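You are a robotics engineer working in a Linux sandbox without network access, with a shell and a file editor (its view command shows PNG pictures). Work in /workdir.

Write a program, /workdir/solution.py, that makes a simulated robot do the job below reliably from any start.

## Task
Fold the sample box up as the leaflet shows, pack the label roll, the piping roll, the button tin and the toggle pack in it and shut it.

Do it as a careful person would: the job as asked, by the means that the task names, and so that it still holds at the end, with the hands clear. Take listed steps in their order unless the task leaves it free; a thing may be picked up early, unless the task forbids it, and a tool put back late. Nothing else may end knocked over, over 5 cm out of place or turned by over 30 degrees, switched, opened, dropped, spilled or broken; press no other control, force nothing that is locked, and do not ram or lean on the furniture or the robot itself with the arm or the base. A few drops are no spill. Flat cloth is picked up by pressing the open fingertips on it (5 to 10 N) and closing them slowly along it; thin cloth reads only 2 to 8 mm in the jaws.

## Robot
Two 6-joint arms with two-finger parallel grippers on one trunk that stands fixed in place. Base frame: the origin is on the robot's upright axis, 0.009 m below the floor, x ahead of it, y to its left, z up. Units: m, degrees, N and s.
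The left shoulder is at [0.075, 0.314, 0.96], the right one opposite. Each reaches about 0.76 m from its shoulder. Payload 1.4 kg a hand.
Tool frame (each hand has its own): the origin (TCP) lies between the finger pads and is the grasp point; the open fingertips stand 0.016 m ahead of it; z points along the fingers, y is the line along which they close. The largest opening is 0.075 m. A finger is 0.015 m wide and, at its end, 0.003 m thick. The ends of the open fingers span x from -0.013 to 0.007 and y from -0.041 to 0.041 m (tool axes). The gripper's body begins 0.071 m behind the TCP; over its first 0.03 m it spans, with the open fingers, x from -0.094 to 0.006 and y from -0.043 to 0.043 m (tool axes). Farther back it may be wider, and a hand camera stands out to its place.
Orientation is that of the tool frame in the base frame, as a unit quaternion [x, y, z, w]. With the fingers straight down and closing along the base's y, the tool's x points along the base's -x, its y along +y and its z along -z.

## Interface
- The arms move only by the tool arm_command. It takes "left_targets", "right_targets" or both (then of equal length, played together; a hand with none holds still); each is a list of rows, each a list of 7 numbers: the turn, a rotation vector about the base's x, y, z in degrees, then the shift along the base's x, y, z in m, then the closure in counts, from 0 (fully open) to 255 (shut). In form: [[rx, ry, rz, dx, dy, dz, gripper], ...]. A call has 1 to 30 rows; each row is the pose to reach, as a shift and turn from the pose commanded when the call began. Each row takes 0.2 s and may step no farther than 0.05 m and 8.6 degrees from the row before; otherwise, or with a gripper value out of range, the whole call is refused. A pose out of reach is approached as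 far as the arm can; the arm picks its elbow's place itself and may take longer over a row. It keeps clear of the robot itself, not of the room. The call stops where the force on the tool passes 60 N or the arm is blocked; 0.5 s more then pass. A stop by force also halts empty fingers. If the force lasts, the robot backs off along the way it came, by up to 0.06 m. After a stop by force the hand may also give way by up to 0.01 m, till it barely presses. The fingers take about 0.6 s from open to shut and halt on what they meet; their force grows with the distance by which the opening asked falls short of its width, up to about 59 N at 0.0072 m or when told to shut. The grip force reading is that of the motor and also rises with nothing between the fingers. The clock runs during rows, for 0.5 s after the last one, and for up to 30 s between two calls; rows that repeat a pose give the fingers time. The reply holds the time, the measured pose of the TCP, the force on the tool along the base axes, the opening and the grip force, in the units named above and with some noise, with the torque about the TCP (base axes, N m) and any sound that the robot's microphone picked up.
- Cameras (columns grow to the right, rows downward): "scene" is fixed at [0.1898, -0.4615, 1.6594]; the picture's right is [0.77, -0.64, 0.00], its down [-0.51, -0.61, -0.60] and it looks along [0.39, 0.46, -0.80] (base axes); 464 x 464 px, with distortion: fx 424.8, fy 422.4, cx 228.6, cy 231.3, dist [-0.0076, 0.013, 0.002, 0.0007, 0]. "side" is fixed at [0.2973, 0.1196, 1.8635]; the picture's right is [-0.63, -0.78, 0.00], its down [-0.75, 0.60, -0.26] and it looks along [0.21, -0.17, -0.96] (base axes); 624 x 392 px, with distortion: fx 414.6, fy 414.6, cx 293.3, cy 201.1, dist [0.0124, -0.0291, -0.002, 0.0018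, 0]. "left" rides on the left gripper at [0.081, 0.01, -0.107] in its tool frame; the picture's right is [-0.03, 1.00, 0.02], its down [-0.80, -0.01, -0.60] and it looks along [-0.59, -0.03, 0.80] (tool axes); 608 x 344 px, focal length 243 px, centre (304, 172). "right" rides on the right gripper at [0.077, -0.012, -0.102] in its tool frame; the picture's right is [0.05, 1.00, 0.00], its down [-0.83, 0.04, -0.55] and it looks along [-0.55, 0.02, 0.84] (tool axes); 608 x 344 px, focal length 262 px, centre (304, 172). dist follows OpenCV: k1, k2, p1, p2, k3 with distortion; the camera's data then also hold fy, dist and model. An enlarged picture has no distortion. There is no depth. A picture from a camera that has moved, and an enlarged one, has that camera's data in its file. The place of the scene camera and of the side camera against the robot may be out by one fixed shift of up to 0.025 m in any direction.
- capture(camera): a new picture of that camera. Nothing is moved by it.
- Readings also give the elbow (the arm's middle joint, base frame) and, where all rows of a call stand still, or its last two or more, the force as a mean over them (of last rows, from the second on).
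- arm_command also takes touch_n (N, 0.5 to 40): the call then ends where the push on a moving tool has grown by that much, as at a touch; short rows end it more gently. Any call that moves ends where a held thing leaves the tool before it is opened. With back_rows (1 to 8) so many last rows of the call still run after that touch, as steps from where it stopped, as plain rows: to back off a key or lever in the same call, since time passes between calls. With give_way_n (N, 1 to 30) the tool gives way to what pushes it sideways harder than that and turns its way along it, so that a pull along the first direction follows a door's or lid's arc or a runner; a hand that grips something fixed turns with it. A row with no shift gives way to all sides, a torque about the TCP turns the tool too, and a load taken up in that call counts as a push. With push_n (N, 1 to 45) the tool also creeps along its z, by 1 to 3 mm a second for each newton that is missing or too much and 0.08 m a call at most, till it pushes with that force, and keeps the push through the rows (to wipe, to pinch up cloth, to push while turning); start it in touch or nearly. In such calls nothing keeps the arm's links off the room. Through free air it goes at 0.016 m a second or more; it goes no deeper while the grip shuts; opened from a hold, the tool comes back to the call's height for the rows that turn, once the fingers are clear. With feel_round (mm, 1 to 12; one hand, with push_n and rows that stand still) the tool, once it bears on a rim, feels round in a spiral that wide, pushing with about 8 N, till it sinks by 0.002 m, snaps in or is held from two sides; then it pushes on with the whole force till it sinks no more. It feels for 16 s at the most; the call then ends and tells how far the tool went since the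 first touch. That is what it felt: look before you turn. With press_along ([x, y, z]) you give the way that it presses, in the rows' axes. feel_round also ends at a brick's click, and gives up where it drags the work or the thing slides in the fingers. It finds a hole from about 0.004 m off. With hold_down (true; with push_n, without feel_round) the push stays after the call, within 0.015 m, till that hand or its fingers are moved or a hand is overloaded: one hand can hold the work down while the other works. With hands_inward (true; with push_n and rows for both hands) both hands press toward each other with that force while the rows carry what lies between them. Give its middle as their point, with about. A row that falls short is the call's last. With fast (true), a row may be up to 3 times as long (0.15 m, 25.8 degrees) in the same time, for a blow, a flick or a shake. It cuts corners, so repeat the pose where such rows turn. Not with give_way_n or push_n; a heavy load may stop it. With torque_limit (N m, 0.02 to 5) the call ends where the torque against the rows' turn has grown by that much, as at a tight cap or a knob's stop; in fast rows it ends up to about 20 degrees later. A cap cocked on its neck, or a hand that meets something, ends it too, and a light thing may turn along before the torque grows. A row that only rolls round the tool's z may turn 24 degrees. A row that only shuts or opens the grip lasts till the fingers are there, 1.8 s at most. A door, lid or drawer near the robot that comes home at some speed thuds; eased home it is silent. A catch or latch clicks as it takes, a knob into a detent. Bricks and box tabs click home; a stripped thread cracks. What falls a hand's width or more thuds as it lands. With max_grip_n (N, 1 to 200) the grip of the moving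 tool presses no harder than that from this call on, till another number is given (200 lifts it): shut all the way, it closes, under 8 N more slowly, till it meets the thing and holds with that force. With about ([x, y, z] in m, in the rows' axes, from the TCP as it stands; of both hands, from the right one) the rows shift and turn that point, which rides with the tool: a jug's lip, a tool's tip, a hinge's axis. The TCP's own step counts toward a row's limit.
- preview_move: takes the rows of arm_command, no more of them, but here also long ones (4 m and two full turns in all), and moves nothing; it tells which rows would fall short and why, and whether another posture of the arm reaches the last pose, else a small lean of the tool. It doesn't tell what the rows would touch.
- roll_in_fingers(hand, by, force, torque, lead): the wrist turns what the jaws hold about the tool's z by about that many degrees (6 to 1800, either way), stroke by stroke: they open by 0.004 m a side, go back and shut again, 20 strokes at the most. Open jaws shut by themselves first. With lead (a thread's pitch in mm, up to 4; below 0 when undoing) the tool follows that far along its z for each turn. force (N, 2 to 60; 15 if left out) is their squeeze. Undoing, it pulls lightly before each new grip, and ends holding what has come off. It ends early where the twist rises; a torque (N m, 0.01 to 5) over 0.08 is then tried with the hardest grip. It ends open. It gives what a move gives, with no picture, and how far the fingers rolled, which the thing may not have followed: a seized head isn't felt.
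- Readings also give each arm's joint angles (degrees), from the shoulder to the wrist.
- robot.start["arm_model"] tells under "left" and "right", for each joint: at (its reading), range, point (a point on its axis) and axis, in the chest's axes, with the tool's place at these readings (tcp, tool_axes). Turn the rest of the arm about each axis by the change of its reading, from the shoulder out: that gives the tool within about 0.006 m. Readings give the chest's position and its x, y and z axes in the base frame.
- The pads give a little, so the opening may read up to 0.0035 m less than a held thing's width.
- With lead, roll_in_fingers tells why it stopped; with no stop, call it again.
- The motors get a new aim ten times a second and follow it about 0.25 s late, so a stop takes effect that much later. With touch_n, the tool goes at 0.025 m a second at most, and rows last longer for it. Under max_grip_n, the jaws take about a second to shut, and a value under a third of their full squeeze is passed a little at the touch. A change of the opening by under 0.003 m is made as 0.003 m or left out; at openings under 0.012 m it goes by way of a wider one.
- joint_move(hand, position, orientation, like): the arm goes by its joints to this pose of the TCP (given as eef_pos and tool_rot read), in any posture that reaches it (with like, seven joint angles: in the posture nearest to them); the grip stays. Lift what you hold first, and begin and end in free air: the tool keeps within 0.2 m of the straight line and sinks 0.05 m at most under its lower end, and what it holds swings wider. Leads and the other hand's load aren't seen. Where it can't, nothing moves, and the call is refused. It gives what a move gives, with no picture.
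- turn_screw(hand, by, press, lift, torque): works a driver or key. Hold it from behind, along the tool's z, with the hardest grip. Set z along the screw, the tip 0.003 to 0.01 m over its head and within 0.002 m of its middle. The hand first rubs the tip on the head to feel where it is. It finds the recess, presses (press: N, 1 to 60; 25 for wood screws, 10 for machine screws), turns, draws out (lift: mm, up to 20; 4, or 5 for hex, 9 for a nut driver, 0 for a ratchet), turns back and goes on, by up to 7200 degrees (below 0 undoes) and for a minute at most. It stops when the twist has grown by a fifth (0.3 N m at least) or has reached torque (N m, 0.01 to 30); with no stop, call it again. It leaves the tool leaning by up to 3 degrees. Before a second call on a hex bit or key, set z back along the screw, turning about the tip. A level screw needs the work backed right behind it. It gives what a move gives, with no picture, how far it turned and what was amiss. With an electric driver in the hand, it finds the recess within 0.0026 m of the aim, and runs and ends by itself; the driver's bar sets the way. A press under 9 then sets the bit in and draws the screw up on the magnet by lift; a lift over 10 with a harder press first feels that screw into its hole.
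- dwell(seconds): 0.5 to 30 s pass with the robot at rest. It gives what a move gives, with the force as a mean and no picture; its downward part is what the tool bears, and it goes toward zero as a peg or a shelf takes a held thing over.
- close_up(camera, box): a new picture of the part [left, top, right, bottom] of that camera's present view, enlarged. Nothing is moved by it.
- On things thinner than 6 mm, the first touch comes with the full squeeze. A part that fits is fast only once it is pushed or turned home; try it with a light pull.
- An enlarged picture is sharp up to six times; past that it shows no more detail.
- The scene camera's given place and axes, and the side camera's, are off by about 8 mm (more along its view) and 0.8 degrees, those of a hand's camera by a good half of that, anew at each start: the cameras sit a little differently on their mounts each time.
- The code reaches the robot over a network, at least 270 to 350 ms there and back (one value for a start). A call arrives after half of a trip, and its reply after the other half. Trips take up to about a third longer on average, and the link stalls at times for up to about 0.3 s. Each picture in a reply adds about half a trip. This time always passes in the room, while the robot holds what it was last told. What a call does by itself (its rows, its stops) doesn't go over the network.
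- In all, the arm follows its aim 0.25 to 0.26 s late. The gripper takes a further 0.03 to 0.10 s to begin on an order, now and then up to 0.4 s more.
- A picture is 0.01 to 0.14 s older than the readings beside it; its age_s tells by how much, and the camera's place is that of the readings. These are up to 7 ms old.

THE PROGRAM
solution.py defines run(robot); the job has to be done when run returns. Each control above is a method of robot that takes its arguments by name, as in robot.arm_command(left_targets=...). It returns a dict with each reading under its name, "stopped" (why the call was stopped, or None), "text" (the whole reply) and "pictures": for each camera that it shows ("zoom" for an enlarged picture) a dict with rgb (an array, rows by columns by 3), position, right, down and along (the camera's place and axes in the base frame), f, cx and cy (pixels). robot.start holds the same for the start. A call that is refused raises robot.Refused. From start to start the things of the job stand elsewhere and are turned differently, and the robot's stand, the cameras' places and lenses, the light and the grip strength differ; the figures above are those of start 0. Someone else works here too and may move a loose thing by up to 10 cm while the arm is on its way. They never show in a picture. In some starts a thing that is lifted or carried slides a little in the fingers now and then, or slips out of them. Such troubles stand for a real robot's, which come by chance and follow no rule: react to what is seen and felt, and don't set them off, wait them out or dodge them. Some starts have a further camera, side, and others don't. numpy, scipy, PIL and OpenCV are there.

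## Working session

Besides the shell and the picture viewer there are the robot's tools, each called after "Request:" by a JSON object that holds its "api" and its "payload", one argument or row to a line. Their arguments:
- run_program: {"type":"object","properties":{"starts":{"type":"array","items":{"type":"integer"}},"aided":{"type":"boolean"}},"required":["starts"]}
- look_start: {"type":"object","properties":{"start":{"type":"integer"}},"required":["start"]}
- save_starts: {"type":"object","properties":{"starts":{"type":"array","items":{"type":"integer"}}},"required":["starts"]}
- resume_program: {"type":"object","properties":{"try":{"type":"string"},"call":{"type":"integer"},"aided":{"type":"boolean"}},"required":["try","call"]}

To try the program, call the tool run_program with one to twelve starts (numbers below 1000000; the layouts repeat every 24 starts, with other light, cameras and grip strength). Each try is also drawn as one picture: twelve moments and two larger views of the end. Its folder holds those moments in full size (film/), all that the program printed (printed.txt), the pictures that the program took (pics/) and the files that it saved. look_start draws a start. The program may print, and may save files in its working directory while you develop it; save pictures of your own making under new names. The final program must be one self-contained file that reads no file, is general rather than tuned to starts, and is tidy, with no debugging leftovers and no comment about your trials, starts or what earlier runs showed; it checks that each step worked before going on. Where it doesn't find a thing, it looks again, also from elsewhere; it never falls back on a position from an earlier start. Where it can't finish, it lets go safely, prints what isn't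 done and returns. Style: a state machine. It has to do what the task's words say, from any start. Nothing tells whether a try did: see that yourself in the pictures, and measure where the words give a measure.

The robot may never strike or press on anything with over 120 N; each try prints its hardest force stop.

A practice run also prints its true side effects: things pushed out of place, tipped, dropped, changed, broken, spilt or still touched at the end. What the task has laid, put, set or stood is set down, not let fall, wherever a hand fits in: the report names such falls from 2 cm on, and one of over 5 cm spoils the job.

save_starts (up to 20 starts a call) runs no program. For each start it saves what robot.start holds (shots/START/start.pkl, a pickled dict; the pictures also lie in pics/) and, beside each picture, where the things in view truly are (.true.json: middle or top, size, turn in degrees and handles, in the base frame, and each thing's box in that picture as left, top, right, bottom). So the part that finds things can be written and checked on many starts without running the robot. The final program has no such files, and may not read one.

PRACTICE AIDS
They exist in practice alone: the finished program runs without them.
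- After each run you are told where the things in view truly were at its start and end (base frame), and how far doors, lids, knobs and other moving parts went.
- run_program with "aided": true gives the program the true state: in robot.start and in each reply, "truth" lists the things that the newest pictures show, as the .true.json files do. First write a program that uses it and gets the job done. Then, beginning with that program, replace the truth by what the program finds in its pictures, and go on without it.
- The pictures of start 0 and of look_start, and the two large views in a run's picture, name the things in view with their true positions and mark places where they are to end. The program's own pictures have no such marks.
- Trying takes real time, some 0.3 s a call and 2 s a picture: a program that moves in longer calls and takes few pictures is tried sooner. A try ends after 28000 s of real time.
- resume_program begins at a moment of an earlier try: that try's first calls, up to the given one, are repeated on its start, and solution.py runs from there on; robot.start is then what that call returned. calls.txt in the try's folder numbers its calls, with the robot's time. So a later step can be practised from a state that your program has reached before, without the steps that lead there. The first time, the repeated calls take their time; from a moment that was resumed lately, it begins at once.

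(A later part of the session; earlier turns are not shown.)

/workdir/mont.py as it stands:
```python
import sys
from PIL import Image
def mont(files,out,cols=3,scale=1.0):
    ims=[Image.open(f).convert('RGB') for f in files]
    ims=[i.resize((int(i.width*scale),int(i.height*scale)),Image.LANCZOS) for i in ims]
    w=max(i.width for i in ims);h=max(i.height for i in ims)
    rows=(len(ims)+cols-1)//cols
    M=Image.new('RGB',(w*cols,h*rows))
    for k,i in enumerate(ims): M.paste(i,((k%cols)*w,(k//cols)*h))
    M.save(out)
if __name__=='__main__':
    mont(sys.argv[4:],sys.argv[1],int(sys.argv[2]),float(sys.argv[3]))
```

Request:
{"api": "run_program", "payload": {
  "starts": [12,13,14,15,16,17]
}}

```text
start 12: the program ran to its end; ended at 1711 s after 603 calls; force stops 0; side effects: none; picture: runs/130_start12/film.png
truly, at the start (base frame, m): sample box middle [0.5, 0.178, 0.733], turned -77.0 degrees; label roll middle [0.461, -0.079, 0.742]; sample box inside top [0.501, 0.179, 0.735], turned -77.0 degrees; piping roll middle [0.287, 0.214, 0.742]; button tin middle [0.358, 0.365, 0.741], turned -155.0 degrees; toggle pack middle [0.316, -0.06, 0.742], turned 42.0 degrees; sample box left front ear middle [0.38, 0.264, 0.733], turned to -0.0 degrees (shut 90.0, open 0.0); sample box left side middle [0.475, 0.286, 0.733], turned to 0.0 degrees (shut 90.0, open 0.0); sample box front wall middle [0.407, 0.158, 0.733], turned to -0.0 degrees (shut 90.0, open 0.0); sample box wall top middle [0.38, 0.152, 0.733], turned to -0.0 degrees (shut 90.0, open 0.0); sample box inner wall middle [0.355, 0.146, 0.733], turned to 0.0 degrees (shut 90.0, open 0.0); sample box right front ear middle [0.429, 0.05, 0.733], turned to -0.0 degrees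 (shut 90.0, open 0.0); sample box left back ear middle [0.568, 0.306, 0.733], turned to 0.0 degrees (shut 90.0, open 0.0); sample box back wall middle [0.592, 0.199, 0.733], turned to -0.0 degrees (shut 90.0, open 0.0); sample box right side middle [0.524, 0.071, 0.733], turned to 0.0 degrees (shut 90.0, open 0.0); sample box left lid wing middle [0.661, 0.317, 0.733], turned to 0.0 degrees (shut 90.0, open 0.0)
truly, at the end (base frame, m): sample box middle [0.387, -0.054, 0.733], turned -2.0 degrees; label roll middle [0.351, -0.073, 0.745]; sample box inside top [0.387, -0.052, 0.735], turned -2.0 degrees; piping roll middle [0.419, -0.022, 0.745]; button tin middle [0.353, -0.009, 0.744], turned 95.0 degrees; toggle pack middle [0.414, -0.074, 0.745], turned 174.0 degrees; sample box left front ear middle [0.328, -0.12, 0.757], turned to 89.6 degrees (shut 90.0, open 0.0); sample box wall top middle [0.385, -0.123, 0.781], turned to 86.3 degrees (shut 90.0, open 0.0); sample box front wall middle [0.385, -0.126, 0.757], turned to 89.4 degrees (shut 90.0, open 0.0); sample box inner wall middle [0.385, -0.119, 0.758], turned to 92.8 degrees (shut 90.0, open 0.0); sample box lid flap middle [0.385, -0.115, 0.755], turned to 86.5 degrees (shut 90.0, open 0.0); sample box right front ear middle [0.442, -0.125, 0.757], turned to 89.6 degrees (shut 90.0, open 0.0); sample box left side middle [0.301, -0.051, 0.757], turned to 89.8 degrees (shut 90.0, open 0.0); sample box left lid wing middle [0.307, -0.048, 0.759], turned to 95.8 degrees (shut 90.0, open 0.0); sample box lid middle [0.388, -0.048, 0.777], turned to 93.5 degrees (shut 90.0, open 0.0); sample box left back ear middle [0.33, 0.016, 0.757], turned to 90.0 degrees (shut 90.0, open 0.0)
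truly, parts that move: sample box left front ear turns from 90 (shut) to 0 (open) degrees: -0 at the start, -10.5 to 149.1 on the way, 89.6 at the end; sample box left side turns from 90 (shut) to 0 (open) degrees: 0 at the start, 0 to 139.5 on the way, 89.8 at the end; sample box front wall turns from 90 (shut) to 0 (open) degrees: -0 at the start, -0 to 91.3 on the way, 89.4 at the end; sample box wall top turns from 90 (shut) to 0 (open) degrees: -0 at the start, -0 to 97.6 on the way, 86.3 at the end; sample box inner wall turns from 90 (shut) to 0 (open) degrees: 0 at the start, 0 to 105 on the way, 92.8 at the end; sample box right front ear turns from 90 (shut) to 0 (open) degrees: -0 at the start, -9.1 to 149.7 on the way, 89.6 at the end; sample box left back ear turns from 90 (shut) to 0 (open) degrees: 0 at the start, -10.4 to 153.7 on the way, 90 at the end; sample box back wall turns from 90 (shut) to 0 (open) degrees: -0 at the start, -0.9 to 90.6 on the way, 89.2 at the end

start 13: the program ran to its end; ended at 1705 s after 596 calls; force stops 0; side effects: none; picture: runs/130_start13/film.png
truly, at the start (base frame, m): sample box middle [0.387, -0.098, 0.733], turned -79.0 degrees; label roll middle [0.481, 0.126, 0.741]; sample box inside top [0.389, -0.097, 0.734], turned -79.0 degrees; piping roll middle [0.368, 0.125, 0.741]; button tin middle [0.561, -0.256, 0.742], turned -137.0 degrees; toggle pack middle [0.272, -0.337, 0.741], turned 29.0 degrees; sample box right front ear middle [0.312, -0.224, 0.733], turned to -0.0 degrees (shut 90.0, open 0.0); sample box right side middle [0.407, -0.206, 0.733], turned to 0.0 degrees (shut 90.0, open 0.0); sample box front wall middle [0.294, -0.115, 0.733], turned to -0.0 degrees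 (shut 90.0, open 0.0); sample box wall top middle [0.267, -0.12, 0.733], turned to -0.0 degrees (shut 90.0, open 0.0); sample box inner wall middle [0.241, -0.125, 0.733], turned to 0.0 degrees (shut 90.0, open 0.0); sample box right back ear middle [0.5, -0.188, 0.733], turned to 0.0 degrees (shut 90.0, open 0.0); sample box back wall middle [0.481, -0.08, 0.733], turned to -0.0 degrees (shut 90.0, open 0.0); sample box left front ear middle [0.271, -0.007, 0.733], turned to -0.0 degrees (shut 90.0, open 0.0); sample box left side middle [0.367, 0.011, 0.733], turned to 0.0 degrees (shut 90.0, open 0.0); pattern weight middle [0.701, 0.42, 0.758], turned 118.0 degrees
truly, at the end (base frame, m): sample box middle [0.394, -0.054, 0.733], turned 0.0 degrees; label roll middle [0.422, -0.018, 0.744]; sample box inside top [0.394, -0.053, 0.734], turned 0.0 degrees; piping roll middle [0.356, -0.023, 0.744]; button tin middle [0.356, -0.075, 0.745], turned -144.0 degrees; toggle pack middle [0.428, -0.078, 0.744], turned 180.0 degrees; sample box left front ear middle [0.336, -0.122, 0.756], turned to 89.6 degrees (shut 90.0, open 0.0); sample box wall top middle [0.393, -0.123, 0.78], turned to 86.3 degrees (shut 90.0, open 0.0); sample box front wall middle [0.393, -0.126, 0.756], turned to 89.4 degrees (shut 90.0, open 0.0); sample box inner wall middle [0.393, -0.119, 0.757], turned to 92.8 degrees (shut 90.0, open 0.0); sample box lid flap middle [0.393, -0.116, 0.754], turned to 87.6 degrees (shut 90.0, open 0.0); sample box right front ear middle [0.451, -0.123, 0.756], turned to 89.6 degrees (shut 90.0, open 0.0); sample box left side middle [0.307, -0.054, 0.756], turned to 89.5 degrees (shut 90.0, open 0.0); sample box left lid wing middle [0.315, -0.051,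 0.759], turned to 99.0 degrees (shut 90.0, open 0.0); sample box lid middle [0.394, -0.049, 0.776], turned to 92.6 degrees (shut 90.0, open 0.0); sample box left back ear middle [0.334, 0.015, 0.756], turned to 89.7 degrees (shut 90.0, open 0.0)
truly, parts that move: sample box right front ear turns from 90 (shut) to 0 (open) degrees: -0 at the start, -14.9 to 148 on the way, 89.6 at the end; sample box right side turns from 90 (shut) to 0 (open) degrees: 0 at the start, 0 to 141.6 on the way, 90 at the end; sample box front wall turns from 90 (shut) to 0 (open) degrees: -0 at the start, -0.1 to 91.1 on the way, 89.4 at the end; sample box wall top turns from 90 (shut) to 0 (open) degrees: -0 at the start, -0 to 97.6 on the way, 86.3 at the end; sample box inner wall turns from 90 (shut) to 0 (open) degrees: 0 at the start, 0 to 109.1 on the way, 92.8 at the end; sample box right back ear turns from 90 (shut) to 0 (open) degrees: 0 at the start, -14.8 to 152.4 on the way, 89.9 at the end; sample box back wall turns from 90 (shut) to 0 (open) degrees: -0 at the start, -0.9 to 90.6 on the way, 90.2 at the end; sample box left front ear turns from 90 (shut) to 0 (open) degrees: -0 at the start, -8 to 149.9 on the way, 89.6 at the end
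While trying to fold up the lid's wings: the box is not where it was.
While trying to pack the things: the box is not where it was.
While trying to pack the things: the box is not where it was.

start 14: the program ran to its end; ended at 2148 s after 736 calls; force stops 0; side effects: none; picture: runs/130_start14/film.png
truly, at the start (base frame, m): sample box middle [0.493, -0.16, 0.738], turned 77.0 degrees; label roll middle [0.332, 0.109, 0.746]; sample box inside top [0.491, -0.16, 0.739], turned 77.0 degrees; piping roll middle [0.331, -0.414, 0.746]; button tin middle [0.465, -0.331, 0.746], turned 69.0 degrees; toggle pack middle [0.491, 0.143, 0.747], turned -17.0 degrees; sample box right lid wing middle [0.332, -0.021, 0.738], turned to 0.0 degrees (shut 90.0, open 0.0); sample box lid flap middle [0.229, -0.099, 0.738], turned to -0.0 degrees (shut 90.0, open 0.0); sample box left lid wing middle [0.287, -0.215, 0.738], turned to 0.0 degrees (shut 90.0, open 0.0); sample box left back ear middle [0.376, -0.246, 0.738], turned to 0.0 degrees (shut 90.0, open 0.0); sample box lid middle [0.312, -0.119, 0.738], turned to -0.0 degrees (shut 90.0, open 0.0); sample box right back ear middle [0.425, -0.032, 0.738], turned to 0.0 degrees (shut 90.0, open 0.0); sample box back wall middle [0.4, -0.139, 0.738], turned to -0.0 degrees (shut 90.0, open 0.0); sample box left side middle [0.468, -0.268, 0.738], turned to 0.0 degrees (shut 90.0, open 0.0); sample box right side middle [0.517, -0.053, 0.738], turned to 0.0 degrees (shut 90.0, open 0.0); sample box left front ear middle [0.563, -0.289, 0.738], turned to -0.0 degrees (shut 90.0, open 0.0)
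truly, at the end (base frame, m): sample box middle [0.382, -0.079, 0.738], turned -3.0 degrees; sample box inside top [0.382, -0.078, 0.739], turned -3.0 degrees; piping roll middle [0.347, -0.102, 0.749]; toggle pack middle [0.347, -0.049, 0.75], turned -4.0 degrees; sample box left front ear middle [0.322, -0.145, 0.762], turned to 89.6 degrees (shut 90.0, open 0.0); sample box wall top middle [0.379, -0.148, 0.785], turned to 86.4 degrees (shut 90.0, open 0.0); sample box front wall middle [0.379, -0.151, 0.762], turned to 89.4 degrees (shut 90.0, open 0.0); sample box inner wall middle [0.379, -0.144, 0.762], turned to 92.7 degrees (shut 90.0, open 0.0); sample box lid flap middle [0.379, -0.139, 0.759], turned to 84.4 degrees (shut 90.0, open 0.0); sample box right front ear middle [0.436, -0.151, 0.761], turned to 89.6 degrees (shut 90.0, open 0.0); sample box left side middle [0.296, -0.075, 0.762], turned to 89.8 degrees (shut 90.0, open 0.0); sample box left lid wing middle [0.303, -0.07, 0.764], turned to 98.6 degrees (shut 90.0, open 0.0); sample box lid middle [0.383, -0.072, 0.782], turned to 95.3 degrees (shut 90.0, open 0.0); sample box right lid wing middle [0.463, -0.078, 0.764], turned to 94.2 degrees (shut 90.0, open 0.0); sample box right side middle [0.469, -0.084, 0.762], turned to 90.3 degrees (shut 90.0, open 0.0); sample box left back ear middle [0.326, -0.008, 0.762], turned to 89.4 degrees (shut 90.0, open 0.0)
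truly, parts that move: sample box right lid wing turns from 90 (shut) to 0 (open) degrees: 0 at the start, 0 to 159.5 on the way, 94.2 at the end; sample box lid flap turns from 90 (shut) to 0 (open) degrees: -0 at the start, -0 to 115.1 on the way, 84.4 at the end; sample box left lid wing turns from 90 (shut) to 0 (open) degrees: 0 at the start, 0 to 167.2 on the way, 98.6 at the end; sample box left back ear turns from 90 (shut) to 0 (open) degrees: 0 at the start, -8.8 to 154.8 on the way, 89.4 at the end; sample box lid turns from 90 (shut) to 0 (open) degrees: -0 at the start, -0.1 to 95.3 on the way, 95.3 at the end; sample box right back ear turns from 90 (shut) to 0 (open) degrees: 0 at the start, -2.9 to 153.6 on the way, 89.5 at the end; sample box back wall turns from 90 (shut) to 0 (open) degrees: -0 at the start, -0.9 to 90.9 on the way, 87.5 at the end; sample box left side turns from 90 (shut) to 0 (open) degrees: 0 at the start, 0 to 138.7 on the way, 89.8 at the end
While trying to fold up the sides: the right hand cannot reach its work.

start 15: the program ran to its end; ended at 1661 s after 591 calls; force stops 0; side effects: none; picture: runs/130_start15/film.png
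truly, at the start (base frame, m): sample box middle [0.412, -0.092, 0.743], turned -107.0 degrees; label roll middle [0.37, 0.152, 0.751]; sample box inside top [0.413, -0.093, 0.745], turned -107.0 degrees; piping roll middle [0.351, -0.339, 0.751]; button tin middle [0.464, -0.282, 0.751], turned -98.0 degrees; toggle pack middle [0.433, 0.093, 0.751], turned 139.0 degrees; sample box left front ear middle [0.351, 0.041, 0.743], turned to -0.0 degrees (shut 90.0, open 0.0); sample box left side middle [0.444, 0.013, 0.743], turned to 0.0 degrees (shut 90.0, open 0.0); sample box wall top middle [0.295, -0.056, 0.743], turned to -0.0 degrees (shut 90.0, open 0.0); sample box inner wall middle [0.27, -0.048, 0.743], turned to 0.0 degrees (shut 90.0, open 0.0); sample box front wall middle [0.321, -0.064, 0.743], turned to -0.0 degrees (shut 90.0, open 0.0); sample box right front ear middle [0.286, -0.169, 0.743], turned to -0.0 degrees (shut 90.0, open 0.0); sample box right side middle [0.379, -0.198, 0.743], turned to 0.0 degrees (shut 90.0, open 0.0); sample box right back ear middle [0.47, -0.225, 0.743], turned to 0.0 degrees (shut 90.0, open 0.0); sample box left back ear middle [0.535, -0.015, 0.743], turned to 0.0 degrees (shut 90.0, open 0.0); sample box back wall middle [0.503, -0.121, 0.743], turned to -0.0 degrees (shut 90.0, open 0.0)
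truly, at the end (base frame, m): sample box middle [0.402, -0.055, 0.743], turned -1.0 degrees; label roll middle [0.43, -0.022, 0.754]; sample box inside top [0.402, -0.053, 0.745], turned -1.0 degrees; piping roll middle [0.366, -0.076, 0.754]; button tin middle [0.439, -0.074, 0.754], turned -12.0 degrees; toggle pack middle [0.368, -0.014, 0.754], turned 174.0 degrees; sample box left front ear middle [0.344, -0.122, 0.767], turned to 89.6 degrees (shut 90.0, open 0.0); sample box wall top middle [0.401, -0.123, 0.791], turned to 81.7 degrees (shut 90.0, open 0.0); sample box front wall middle [0.401, -0.127, 0.767], turned to 89.4 degrees (shut 90.0, open 0.0); sample box inner wall middle [0.401, -0.119, 0.768], turned to 97.4 degrees (shut 90.0, open 0.0); sample box lid flap middle [0.402, -0.115, 0.766], turned to 85.0 degrees (shut 90.0, open 0.0); sample box right front ear middle [0.459, -0.124, 0.767], turned to 89.6 degrees (shut 90.0, open 0.0); sample box left side middle [0.316, -0.054, 0.767], turned to 90.3 degrees (shut 90.0, open 0.0); sample box left lid wing middle [0.323, -0.049, 0.77], turned to 99.3 degrees (shut 90.0, open 0.0); sample box lid middle [0.402, -0.048, 0.788], turned to 94.7 degrees (shut 90.0, open 0.0); sample box left back ear middle [0.343, 0.015, 0.767], turned to 89.5 degrees (shut 90.0, open 0.0)
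truly, parts that move: sample box left front ear turns from 90 (shut) to 0 (open) degrees: -0 at the start, -12.7 to 149.6 on the way, 89.6 at the end; sample box left side turns from 90 (shut) to 0 (open) degrees: 0 at the start, 0 to 140.6 on the way, 90.3 at the end; sample box wall top turns from 90 (shut) to 0 (open) degrees: -0 at the start, -0 to 97.3 on the way, 81.7 at the end; sample box inner wall turns from 90 (shut) to 0 (open) degrees: 0 at the start, 0 to 105.6 on the way, 97.4 at the end; sample box front wall turns from 90 (shut) to 0 (open) degrees: -0 at the start, -0 to 91.3 on the way, 89.4 at the end; sample box right front ear turns from 90 (shut) to 0 (open) degrees: -0 at the start, -12 to 148.9 on the way, 89.6 at the end; sample box right side turns from 90 (shut) to 0 (open) degrees: 0 at the start, 0 to 140.2 on the way, 90 at the end; sample box right back ear turns from 90 (shut) to 0 (open) degrees: 0 at the start, -11.9 to 153.5 on the way, 89.5 at the end
While trying to fold up the lid's wings: the box is not where it was.

start 16: the program ran to its end; ended at 1729 s after 601 calls; force stops 0; side effects: none; picture: runs/130_start16/film.png
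truly, at the start (base frame, m): sample box middle [0.469, 0.172, 0.733], turned -69.0 degrees; label roll middle [0.42, -0.091, 0.741]; sample box inside top [0.47, 0.172, 0.734], turned -69.0 degrees; piping roll middle [0.4, 0.39, 0.741]; button tin middle [0.335, -0.039, 0.74], turned -110.0 degrees; toggle pack middle [0.27, 0.333, 0.74], turned -63.0 degrees; sample box left front ear middle [0.339, 0.24, 0.733], turned to -0.0 degrees (shut 90.0, open 0.0); sample box left side middle [0.43, 0.275, 0.733], turned to 0.0 degrees (shut 90.0, open 0.0); sample box left back ear middle [0.519, 0.308, 0.733], turned to 0.0 degrees (shut 90.0, open 0.0); sample box front wall middle [0.379, 0.138, 0.733], turned to -0.0 degrees (shut 90.0, open 0.0); sample box wall top middle [0.354, 0.129, 0.733], turned to -0.0 degrees (shut 90.0, open 0.0); sample box inner wall middle [0.329, 0.119, 0.733], turned to 0.0 degrees (shut 90.0, open 0.0); sample box left lid wing middle [0.61, 0.331, 0.733], turned to 0.0 degrees (shut 90.0, open 0.0); sample box back wall middle [0.558, 0.205, 0.733], turned to -0.0 degrees (shut 90.0, open 0.0); sample box lid middle [0.642, 0.237, 0.733], turned to 0.0 degrees (shut 90.0, open 0.0); sample box right front ear middle [0.416, 0.034, 0.733], turned to -0.0 degrees (shut 90.0, open 0.0)
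truly, at the end (base frame, m): sample box middle [0.398, -0.059, 0.733], turned 2.0 degrees; label roll middle [0.363, -0.084, 0.744]; sample box inside top [0.398, -0.057, 0.734], turned 2.0 degrees; piping roll middle [0.43, -0.031, 0.744]; button tin middle [0.437, -0.079, 0.743], turned -61.0 degrees; toggle pack middle [0.358, -0.034, 0.743], turned 1.0 degrees; sample box left front ear middle [0.343, -0.129, 0.756], turned to 89.6 degrees (shut 90.0, open 0.0); sample box wall top middle [0.4, -0.127, 0.78], turned to 84.8 degrees (shut 90.0, open 0.0); sample box front wall middle [0.401, -0.13, 0.756], turned to 89.4 degrees (shut 90.0, open 0.0); sample box inner wall middle [0.4, -0.123, 0.757], turned to 94.3 degrees (shut 90.0, open 0.0); sample box lid flap middle [0.4, -0.119, 0.761], turned to 87.0 degrees (shut 90.0, open 0.0); sample box right front ear middle [0.458, -0.125, 0.756], turned to 89.6 degrees (shut 90.0, open 0.0); sample box left side middle [0.311, -0.062, 0.756], turned to 89.7 degrees (shut 90.0, open 0.0); sample box left lid wing middle [0.318, -0.058, 0.762], turned to 96.3 degrees (shut 90.0, open 0.0); sample box lid middle [0.397, -0.052, 0.78], turned to 92.5 degrees (shut 90.0, open 0.0); sample box left back ear middle [0.335, 0.007, 0.756], turned to 89.4 degrees (shut 90.0, open 0.0)
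truly, parts that move: sample box left front ear turns from 90 (shut) to 0 (open) degrees: -0 at the start, -4.2 to 148.3 on the way, 89.6 at the end; sample box left side turns from 90 (shut) to 0 (open) degrees: 0 at the start, 0 to 136.5 on the way, 89.7 at the end; sample box left back ear turns from 90 (shut) to 0 (open) degrees: 0 at the start, -4.2 to 154.1 on the way, 89.4 at the end; sample box front wall turns from 90 (shut) to 0 (open) degrees: -0 at the start, -0 to 91.4 on the way, 89.4 at the end; sample box wall top turns from 90 (shut) to 0 (open) degrees: -0 at the start, -0 to 97.5 on the way, 84.8 at the end; sample box inner wall turns from 90 (shut) to 0 (open) degrees: 0 at the start, 0 to 108.7 on the way, 94.3 at the end; sample box left lid wing turns from 90 (shut) to 0 (open) degrees: 0 at the start, 0 to 163.2 on the way, 96.3 at the end; sample box back wall turns from 90 (shut) to 0 (open) degrees: -0 at the start, -1 to 90.6 on the way, 87.3 at the end
While trying to fold up the lid's wings: the box is not where it was.

start 17: the program ran to its end; ended at 1674 s after 585 calls; force stops 0; side effects: none; picture: runs/130_start17/film.png
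truly, at the start (base frame, m): sample box middle [0.403, 0.171, 0.734], turned -84.0 degrees; label roll middle [0.51, 0.366, 0.742]; sample box inside top [0.405, 0.171, 0.735], turned -84.0 degrees; piping roll middle [0.297, -0.035, 0.741]; button tin middle [0.478, -0.17, 0.742], turned -32.0 degrees; toggle pack middle [0.321, 0.373, 0.742], turned -37.0 degrees; sample box left front ear middle [0.294, 0.27, 0.734], turned to -0.0 degrees (shut 90.0, open 0.0); sample box left side middle [0.391, 0.281, 0.734], turned to 0.0 degrees (shut 90.0, open 0.0); sample box right front ear middle [0.318, 0.051, 0.734], turned to -0.0 degrees (shut 90.0, open 0.0); sample box front wall middle [0.308, 0.161, 0.734], turned to -0.0 degrees (shut 90.0, open 0.0); sample box wall top middle [0.282, 0.158, 0.734], turned to -0.0 degrees (shut 90.0, open 0.0); sample box inner wall middle [0.255, 0.155, 0.734], turned to 0.0 degrees (shut 90.0, open 0.0); sample box left back ear middle [0.485, 0.291, 0.734], turned to 0.0 degrees (shut 90.0, open 0.0); sample box right side middle [0.415, 0.062, 0.734], turned to 0.0 degrees (shut 90.0, open 0.0); sample box back wall middle [0.498, 0.181, 0.734], turned to -0.0 degrees (shut 90.0, open 0.0); sample box left lid wing middle [0.579, 0.291, 0.734], turned to 0.0 degrees (shut 90.0, open 0.0)
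truly, at the end (base frame, m): sample box middle [0.373, -0.059, 0.734], turned 0.0 degrees; label roll middle [0.409, -0.027, 0.745]; sample box inside top [0.373, -0.057, 0.735], turned 0.0 degrees; piping roll middle [0.338, -0.081, 0.744]; button tin middle [0.412, -0.082, 0.745], turned 100.0 degrees; toggle pack middle [0.335, -0.032, 0.745], turned 0.0 degrees; sample box left front ear middle [0.315, -0.127, 0.757], turned to 89.6 degrees (shut 90.0, open 0.0); sample box wall top middle [0.373, -0.128, 0.781], turned to 81.6 degrees (shut 90.0, open 0.0); sample box front wall middle [0.373, -0.131, 0.757], turned to 89.4 degrees (shut 90.0, open 0.0); sample box inner wall middle [0.373, -0.124, 0.758], turned to 97.4 degrees (shut 90.0, open 0.0); sample box lid flap middle [0.373, -0.12, 0.755], turned to 86.0 degrees (shut 90.0, open 0.0); sample box right front ear middle [0.43, -0.128, 0.757], turned to 89.6 degrees (shut 90.0, open 0.0); sample box left side middle [0.286, -0.059, 0.757], turned to 89.6 degrees (shut 90.0, open 0.0); sample box left lid wing middle [0.294, -0.055, 0.76], turned to 99.4 degrees (shut 90.0, open 0.0); sample box lid middle [0.373, -0.053, 0.777], turned to 93.9 degrees (shut 90.0, open 0.0); sample box left back ear middle [0.313, 0.01, 0.757], turned to 89.5 degrees (shut 90.0, open 0.0)
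truly, parts that move: sample box left front ear turns from 90 (shut) to 0 (open) degrees: -0 at the start, -13.9 to 148 on the way, 89.6 at the end; sample box left side turns from 90 (shut) to 0 (open) degrees: 0 at the start, 0 to 141.1 on the way, 89.6 at the end; sample box right front ear turns from 90 (shut) to 0 (open) degrees: -0 at the start, -8.2 to 149.7 on the way, 89.6 at the end; sample box front wall turns from 90 (shut) to 0 (open) degrees: -0 at the start, -0 to 91.3 on the way, 89.4 at the end; sample box wall top turns from 90 (shut) to 0 (open) degrees: -0 at the start, -0 to 98 on the way, 81.6 at the end; sample box inner wall turns from 90 (shut) to 0 (open) degrees: 0 at the start, 0 to 109.1 on the way, 97.4 at the end; sample box left back ear turns from 90 (shut) to 0 (open) degrees: 0 at the start, -13.8 to 153.7 on the way, 89.5 at the end; sample box right side turns from 90 (shut) to 0 (open) degrees: 0 at the start, 0 to 138.4 on the way, 90.7 at the end
```

View /workdir/runs/130_start14/film.png

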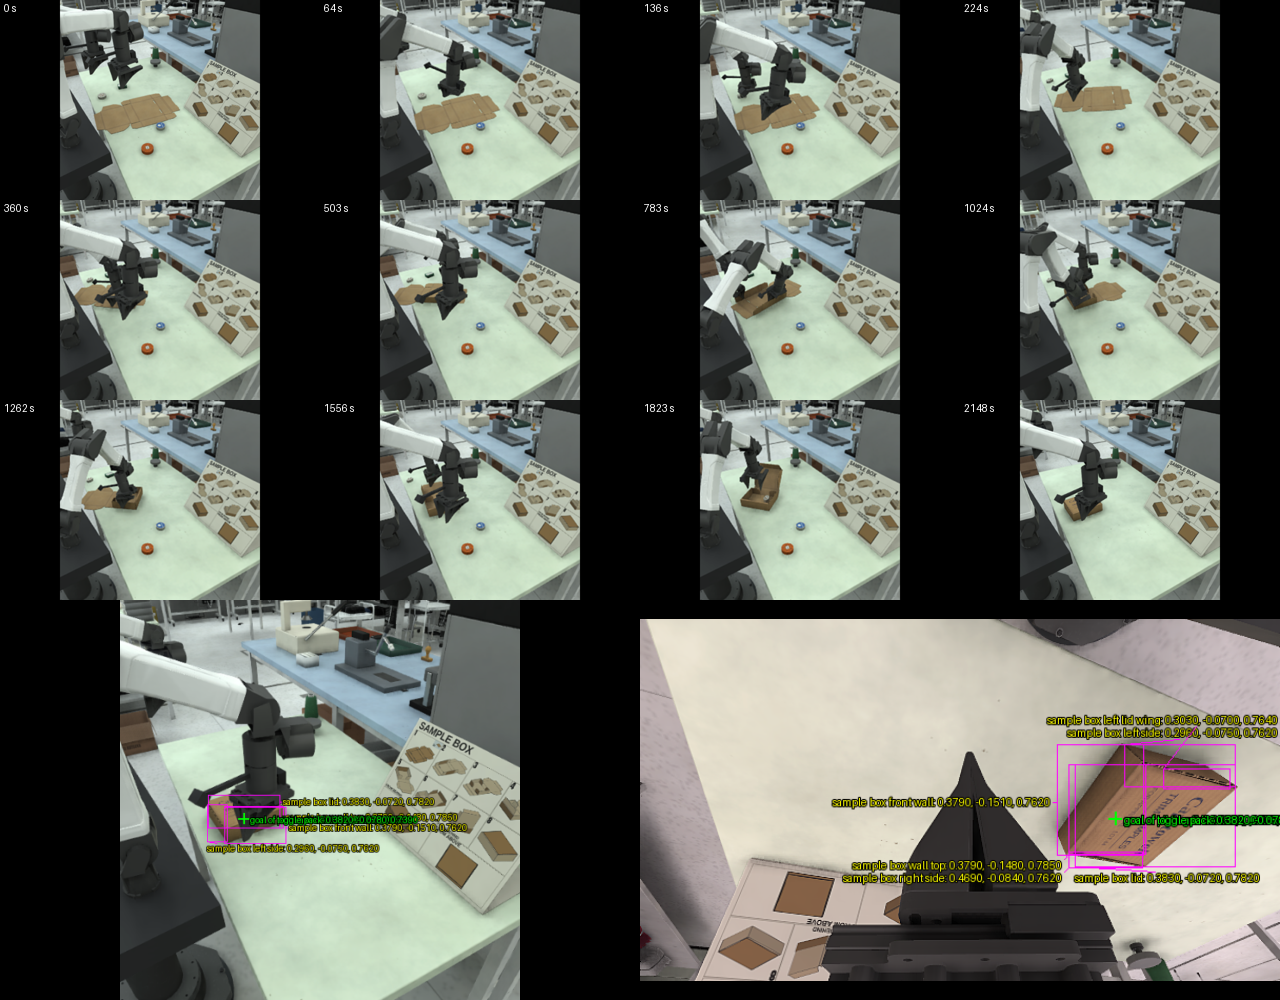

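```bash
cd /workdir; ls runs/130_start14 runs/130_start14/film; ls runs/130_start14/pics | grep png | tail -22
```

```text
runs/130_start14:
calls.txt
film
film.png
pics
printed.txt
solution.py

runs/130_start14/film:
00_0s.png
01_64s.png
02_136s.png
03_224s.png
04_360s.png
05_503s.png
06_783s.png
07_1024s.png
08_1262s.png
09_1556s.png
10_1823s.png
11_2148s.png
681_right.png
684_right.png
686_right.png
688_right.png
691_left.png
693_left.png
696_left.png
699_right.png
707_left.png
713_right.png
716_right.png
719_right.png
727_left.png
733_right.png
737_right.png
740_right.png
746_right.png
748_right.png
751_left.png
769_right.png
790_left.png
791_right.png
```

```bash
cd /workdir && P=runs/130_start14/pics; python3 mont.py v/m130.png 2 1 $P/733_right.png $P/737_right.png $P/740_right.png $P/790_left.png
```

```text
(no output)
```

View /workdir/v/m130.png

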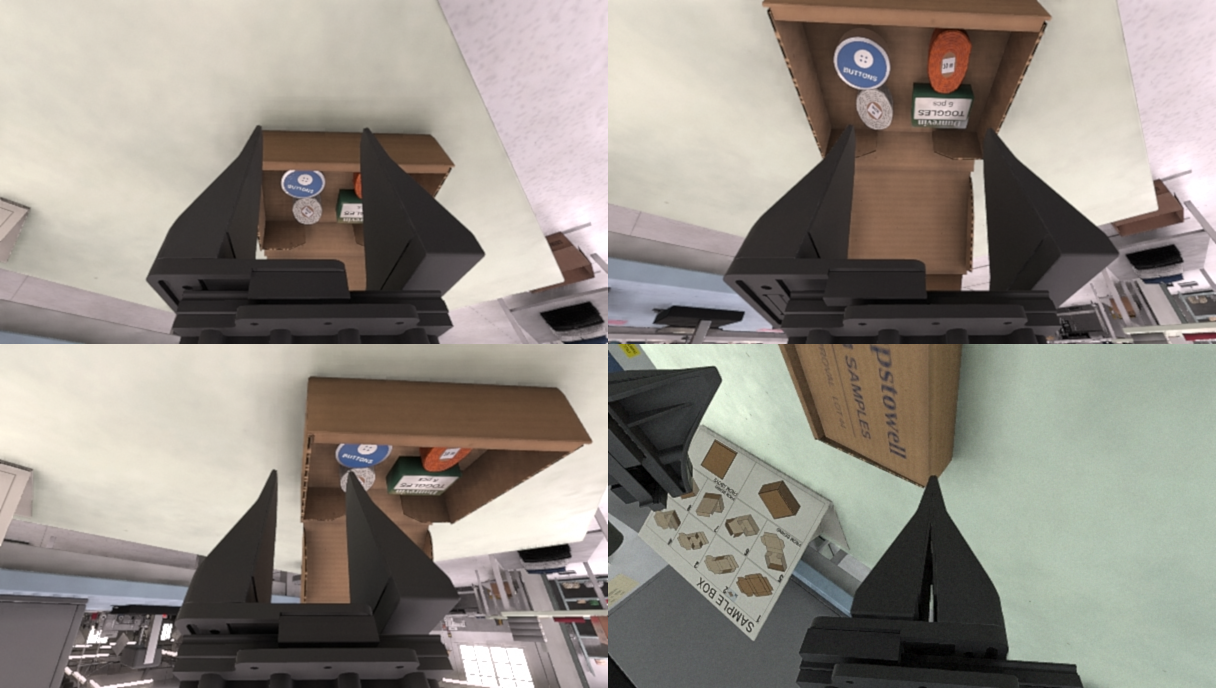

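```bash
cd /workdir; sed -n 1,110p src/z_dev.py | cut -c1-220
```

```text
import sys,pickle,time
from PIL import Image
np.set_printoptions(precision=1,suppress=True,linewidth=220)
class D: q=0;n=0;truth={};seen={};last={};job=None;clock=0
def short(n): return ''.join(w[0] for w in n.split())
def note(r):
    D.seen={t['name'].replace('sample box ','').replace('lid flap','flap').replace('lid wing','wing'):t for t in r.get('truth',[])};D.truth.update(D.seen);D.clock=r.get('clock',D.clock)
def true_box():
    T=D.seen if 'sample box' in D.seen else D.truth
    if 'sample box' not in T: return None
    a=[(0,0)];b=[T['sample box']['centre'][:2]]
    for n in('left side','right side','front wall','back wall'):
        if n in T: a.append(PANELS[n].hinge[:2]);b.append(T[n]['pivot'][:2])
    a=np.array(a)@[1,1j];b=np.array(b)@[1,1j]*1000;k=np.sum((b-b.mean())*np.conj(a-a.mean()))+3000*np.exp(1j*np.radians(T['sample box']['yaw']));k/=abs(k);c=b.mean()-k*a.mean()
    return vec(c.real,c.imag,T['sample box']['centre'][2]*1000,np.degrees(np.angle(k)))
def changes():
    out=[]
    for n,t in sorted(D.seen.items()):
        if 'now' in t and abs(t['now']-D.last.get(n,0))>1.4: out.append('%s=%.0f'%(short(n),t['now']));D.last[n]=t['now']
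    b=true_box()
    if b is not None:
        b=np.r_[b,D.truth['sample box'].get('tilt',0)]
        if abs(b-D.last.get('box',0)).max()>1.9: out.append('box%s'%np.round(b).astype(int));D.last['box']=b
    return ' '.join(out)
def where():
    f=sys._getframe(2)
    while f and (not isinstance(f.f_locals.get('self'),Bench) or f.f_code.co_name=='work'): f=f.f_back
    return '%s:%d'%(f.f_code.co_name,f.f_lineno-f.f_code.co_firstlineno) if f else ''
_call=Arms.call
def call(self,control,**k):
    D.n+=1;r=_call(self,control,**k);note(r)
    if control=='capture':
        p=r['pictures'][k['camera']]
        pickle.dump(dict(p=p,hand=k['camera'],tool=self.read(k['camera']) if k['camera'] in SIDE else None,gap={h:self.gap(h) for h in SIDE},truth=D.truth,box=true_box(),mean=self.belief.mean,cov=self.belief.cov),open('%
    ex=[l[:170] for l in r['text'].split('\n') if not l.startswith(('left_','right_','chest','clock','left joints','right joints','stops so far','stopped'))]
    hs=[]
    for h in SIDE:
        if h+'_targets' in k:
            B=self.belief.box;pt=self.aim[h].point.copy();pt[1]=np.sign(pt[1])*self.gap(h)/2;p=apply(inv(B)@self.here(h).tool,pt)
            if where()[:9]=='tip_front' and pt[1]>5: hs.append(str(np.round(apply(inv(B)@self.here(h).tool,pt*[1,-1,1])).astype(int)))
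            if p[2]<100: hs.append('%s%s g%.0f/%.0f'%(h[0],np.round(p).astype(int),self.gap(h),r[h+'_finger_force'])+(' F%s'%np.round(B[:3,:3].T@self.aim[h].push).astype(int) if norm(self.aim[h].push)>.5 else ''))
    print(D.n,where(),*hs,'|',changes(),*([str(r['stopped']).replace('stopped in ','').replace('the held thing ','')[:70]] if r['stopped'] else []),*ex,file=D.log)
    return r
Arms.call=call
_refine=OutlineFit.refine
def refine(self,s):
    r=_refine(self,s);D.q=max(D.q,r[0]);return r
OutlineFit.refine=refine
_see=Belief.see_box
def see(self,view,search=False):
    D.q=0;t=time.process_time();tip=lambda:apply(inv(self.box)@self.true_pose(view.hand,view.tool),TIP);a=tip();ok=_see(self,view,search);b=true_box()
    e=['%s%+.0f'%(short(n),self.angle(n)-D.seen[n]['now']) for n in FOLDS if n in D.seen and abs(self.angle(n)-D.seen[n]['now'])>2.5]
    if b is None: e=['%s=%.0f'%(short(n),self.angle(n)) for n in FOLDS if abs(self.angle(n)-D.last.get(n,0))>2];D.last.update({n:self.angle(n) for n in FOLDS if abs(self.angle(n)-D.last.get(n,0))>2})
    print(D.n,'SEE' if ok else 'MISS',view.hand[0],'search'*search,'q%.2f'%D.q,'moved',np.round(tip()-a).astype(int),'err' if b is not None else 'box',np.round(self.mean[:4] if b is None else wrap(self.mean[:4]-b)).astyp
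Belief.see_box=see
_tips=Belief.see_fingertips
def tips(self,view,gap):
    ok=_tips(self,view,gap);print(D.n,'TIPS',ok,self.mean[self.mount[view.hand]],file=D.log);return ok
Belief.see_fingertips=tips
_sight=sight
def sight(b,views,thing,*a):
    r=_sight(b,views,thing,*a);t=D.truth.get(thing);print(D.n,'SIGHT',thing,'%.2f'%r.likeness,r.place,'' if not t else r.place-1000*vec(*t['centre'][:2]),file=D.log);return r
_bring=Bench.bring
def bring(self,needs,usual):
    r=_bring(self,needs,usual);print(D.n,'BRING',r,self.belief.mean[[0,1,3]].round(),*[h[0]+str([int(self.ease(h,t,self.belief.box)) for t in ts]).replace(' ','') for h,ts in needs.items() if h in SIDE],'all %.0f'%self.e
Bench.bring=bring
_crease=Job.crease
def crease(self,hand,stance,furthest):
    f=stance[0];a=self.belief.angle(f);print(D.n,'STROKE',hand,*stance,'%.0f'%a,file=D.log);_crease(self,hand,stance,furthest)
    D.idle=0 if self.belief.angle(f)>max(a+2,8) else getattr(D,'idle',0)+1
    if D.idle>=CFG.get('idle',4): raise KeyError('no progress')
Job.crease=crease
def plain(o):
    if isinstance(o,(Job,Belief,Arms,Desk)): return ('obj',type(o).__name__,{k:plain(v) for k,v in o.__dict__.items() if k!='robot' and not(k=='belief' and isinstance(o,Arms))})
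    if isinstance(o,(Way,Sighting)): return ('nt',type(o).__name__,list(o))
    if type(o) is dict: return {k:plain(v) for k,v in o.items()}
    return o
def rich(o):
    if type(o) is tuple and len(o)==3 and type(o[0]) is str and o[0]=='obj': r=object.__new__(globals()[o[1]]);r.__dict__.update(rich(o[2]));return r
    if type(o) is tuple and len(o)==3 and type(o[0]) is str and o[0]=='nt': return globals()[o[1]](*o[2])
    if type(o) is dict: return {k:rich(v) for k,v in o.items()}
    return o
def run(robot):
    import traceback
    D.log=open('log.txt','w',1);cfg=dict(CFG);state=cfg.get('state','survey');job=Job(robot)
    if robot.start['clock']>0:
        j,state,D.n,D.truth,D.last=min((pickle.load(open('/workdir/runs/'+f,'rb')) for f in cfg['resume'].split()),key=lambda s:abs(rich(s[0]).arms.reply['clock']-robot.start['clock'])+1000*sum(norm(vec(*rich(s[0]).arms.
    note(robot.start);D.job=job;fails=0;count=Counter();upset=cfg.get('upset',False)
    for tick in range(cfg.get('ticks',150)):
        pickle.dump((plain(job),state,D.n,D.truth,D.last),open('state%d'%D.n,'wb'));print('==',state,D.n,'t%.0f'%D.clock,file=D.log)
        count[state]+=1
        if state is None or state==cfg.get('until') or count[state]>{'shut':6,'raise_back':8,'pack':12}.get(state,40): break
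        try:
            if upset: job.recover()
            upset=False;state=getattr(job,state)()
        except (Trouble,robot.Refused) as e:
            print('TROUBLE',e,file=D.log);fails+=1;upset=True
            if fails>cfg.get('fails',0): break
        except Exception: traceback.print_exc(file=D.log);break
    else: pickle.dump((plain(job),state,D.n,D.truth,D.last),open('state%d'%D.n,'wb'));print('== end',state,D.n,file=D.log)
    if state is None: job.let_go()
def snap(job,name,centre=ZERO):
    r=job.arms.robot;ims=[]
    for cam in('scene','side'):
        try: p=r.capture(camera=cam)['pictures'][cam]
        except Exception: continue
        d=apply(job.belief.box,centre)/1000-p['position'];u,v=[p['f']*(d@p[k])/(d@p['along'])+p[c] for k,c in(('right','cx'),('down','cy'))]
        ims.append(cv2.resize(r.close_up(camera=cam,box=[int(u-55),int(v-55),int(u+55),int(v+55)])['pictures']['zoom']['rgb'],(608,608)));D.n+=2
    top=np.hstack((ims*2)[:2]);D.n+=2
    Image.fromarray(np.vstack([top,np.hstack([r.capture(camera=h)['pictures'][h]['rgb'] for h in SIDE])])).save(name+'.png')
```

```bash
cd /workdir && ls runs | grep -E "^(118|127)_" ; grep -n "max_grip_n': 7\|grip=7\|g7\|lim7" runs/118_start49/log.txt | head -5; sed -n 24,40p runs/118_start49/log.txt | cut -c1-260
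```

```text
118_start30
118_start34
118_start48
118_start49
118_start50
118_start51
118_start52
118_start53
127_start25
127_start32
127_start35
127_start48
127_start55
36:27 find:4 r[-307  254   57] g75/0 | 
38:29 pick:6 r[-317  253    1] g75/0 | 
49:39 find:4 l[ 172 -108   56] g75/0 | 
51:41 pick:6 l[ 169 -112    6] g75/0 | 
85:74 find:4 l[210  93  58] g75/0 | 
20 SEE r  q0.98 moved [ 2  1 -1] err [-7  2 -2  0]
21 view_from:3 | 
22 SEE r  q1.00 moved [ 1 -2 -1] err [-8  0 -2  0]
23 view_from:3 | 
24 SEE r  q1.00 moved [1 0 0] err [-9  0 -1  0]
25 view_from:3 | 
26 SEE r  q1.00 moved [0 0 0] err [-9  0 -1  0]
26 SIGHT label roll 0.74 [ 497. -378.] [-11.   4.]
26 SIGHT piping roll 0.93 [284. 124.] [-10.   5.]
26 SIGHT button tin 0.84 [ 300. -300.] [-8. -2.]
26 SIGHT toggle pack 0.79 [465. 223.] [-9.  0.]
== clear_table 26 t72
27 find:4 r[-307  254   57] g75/0 | 
28 SIGHT label roll 0.78 [ 501. -384.] [-7. -2.]
29 pick:6 r[-317  253    1] g75/0 | 
30 clasp:3 r[-316  254   -1] g15/9 | 
31 clasp:5 r[-315  253    1] g15/8 | 
```

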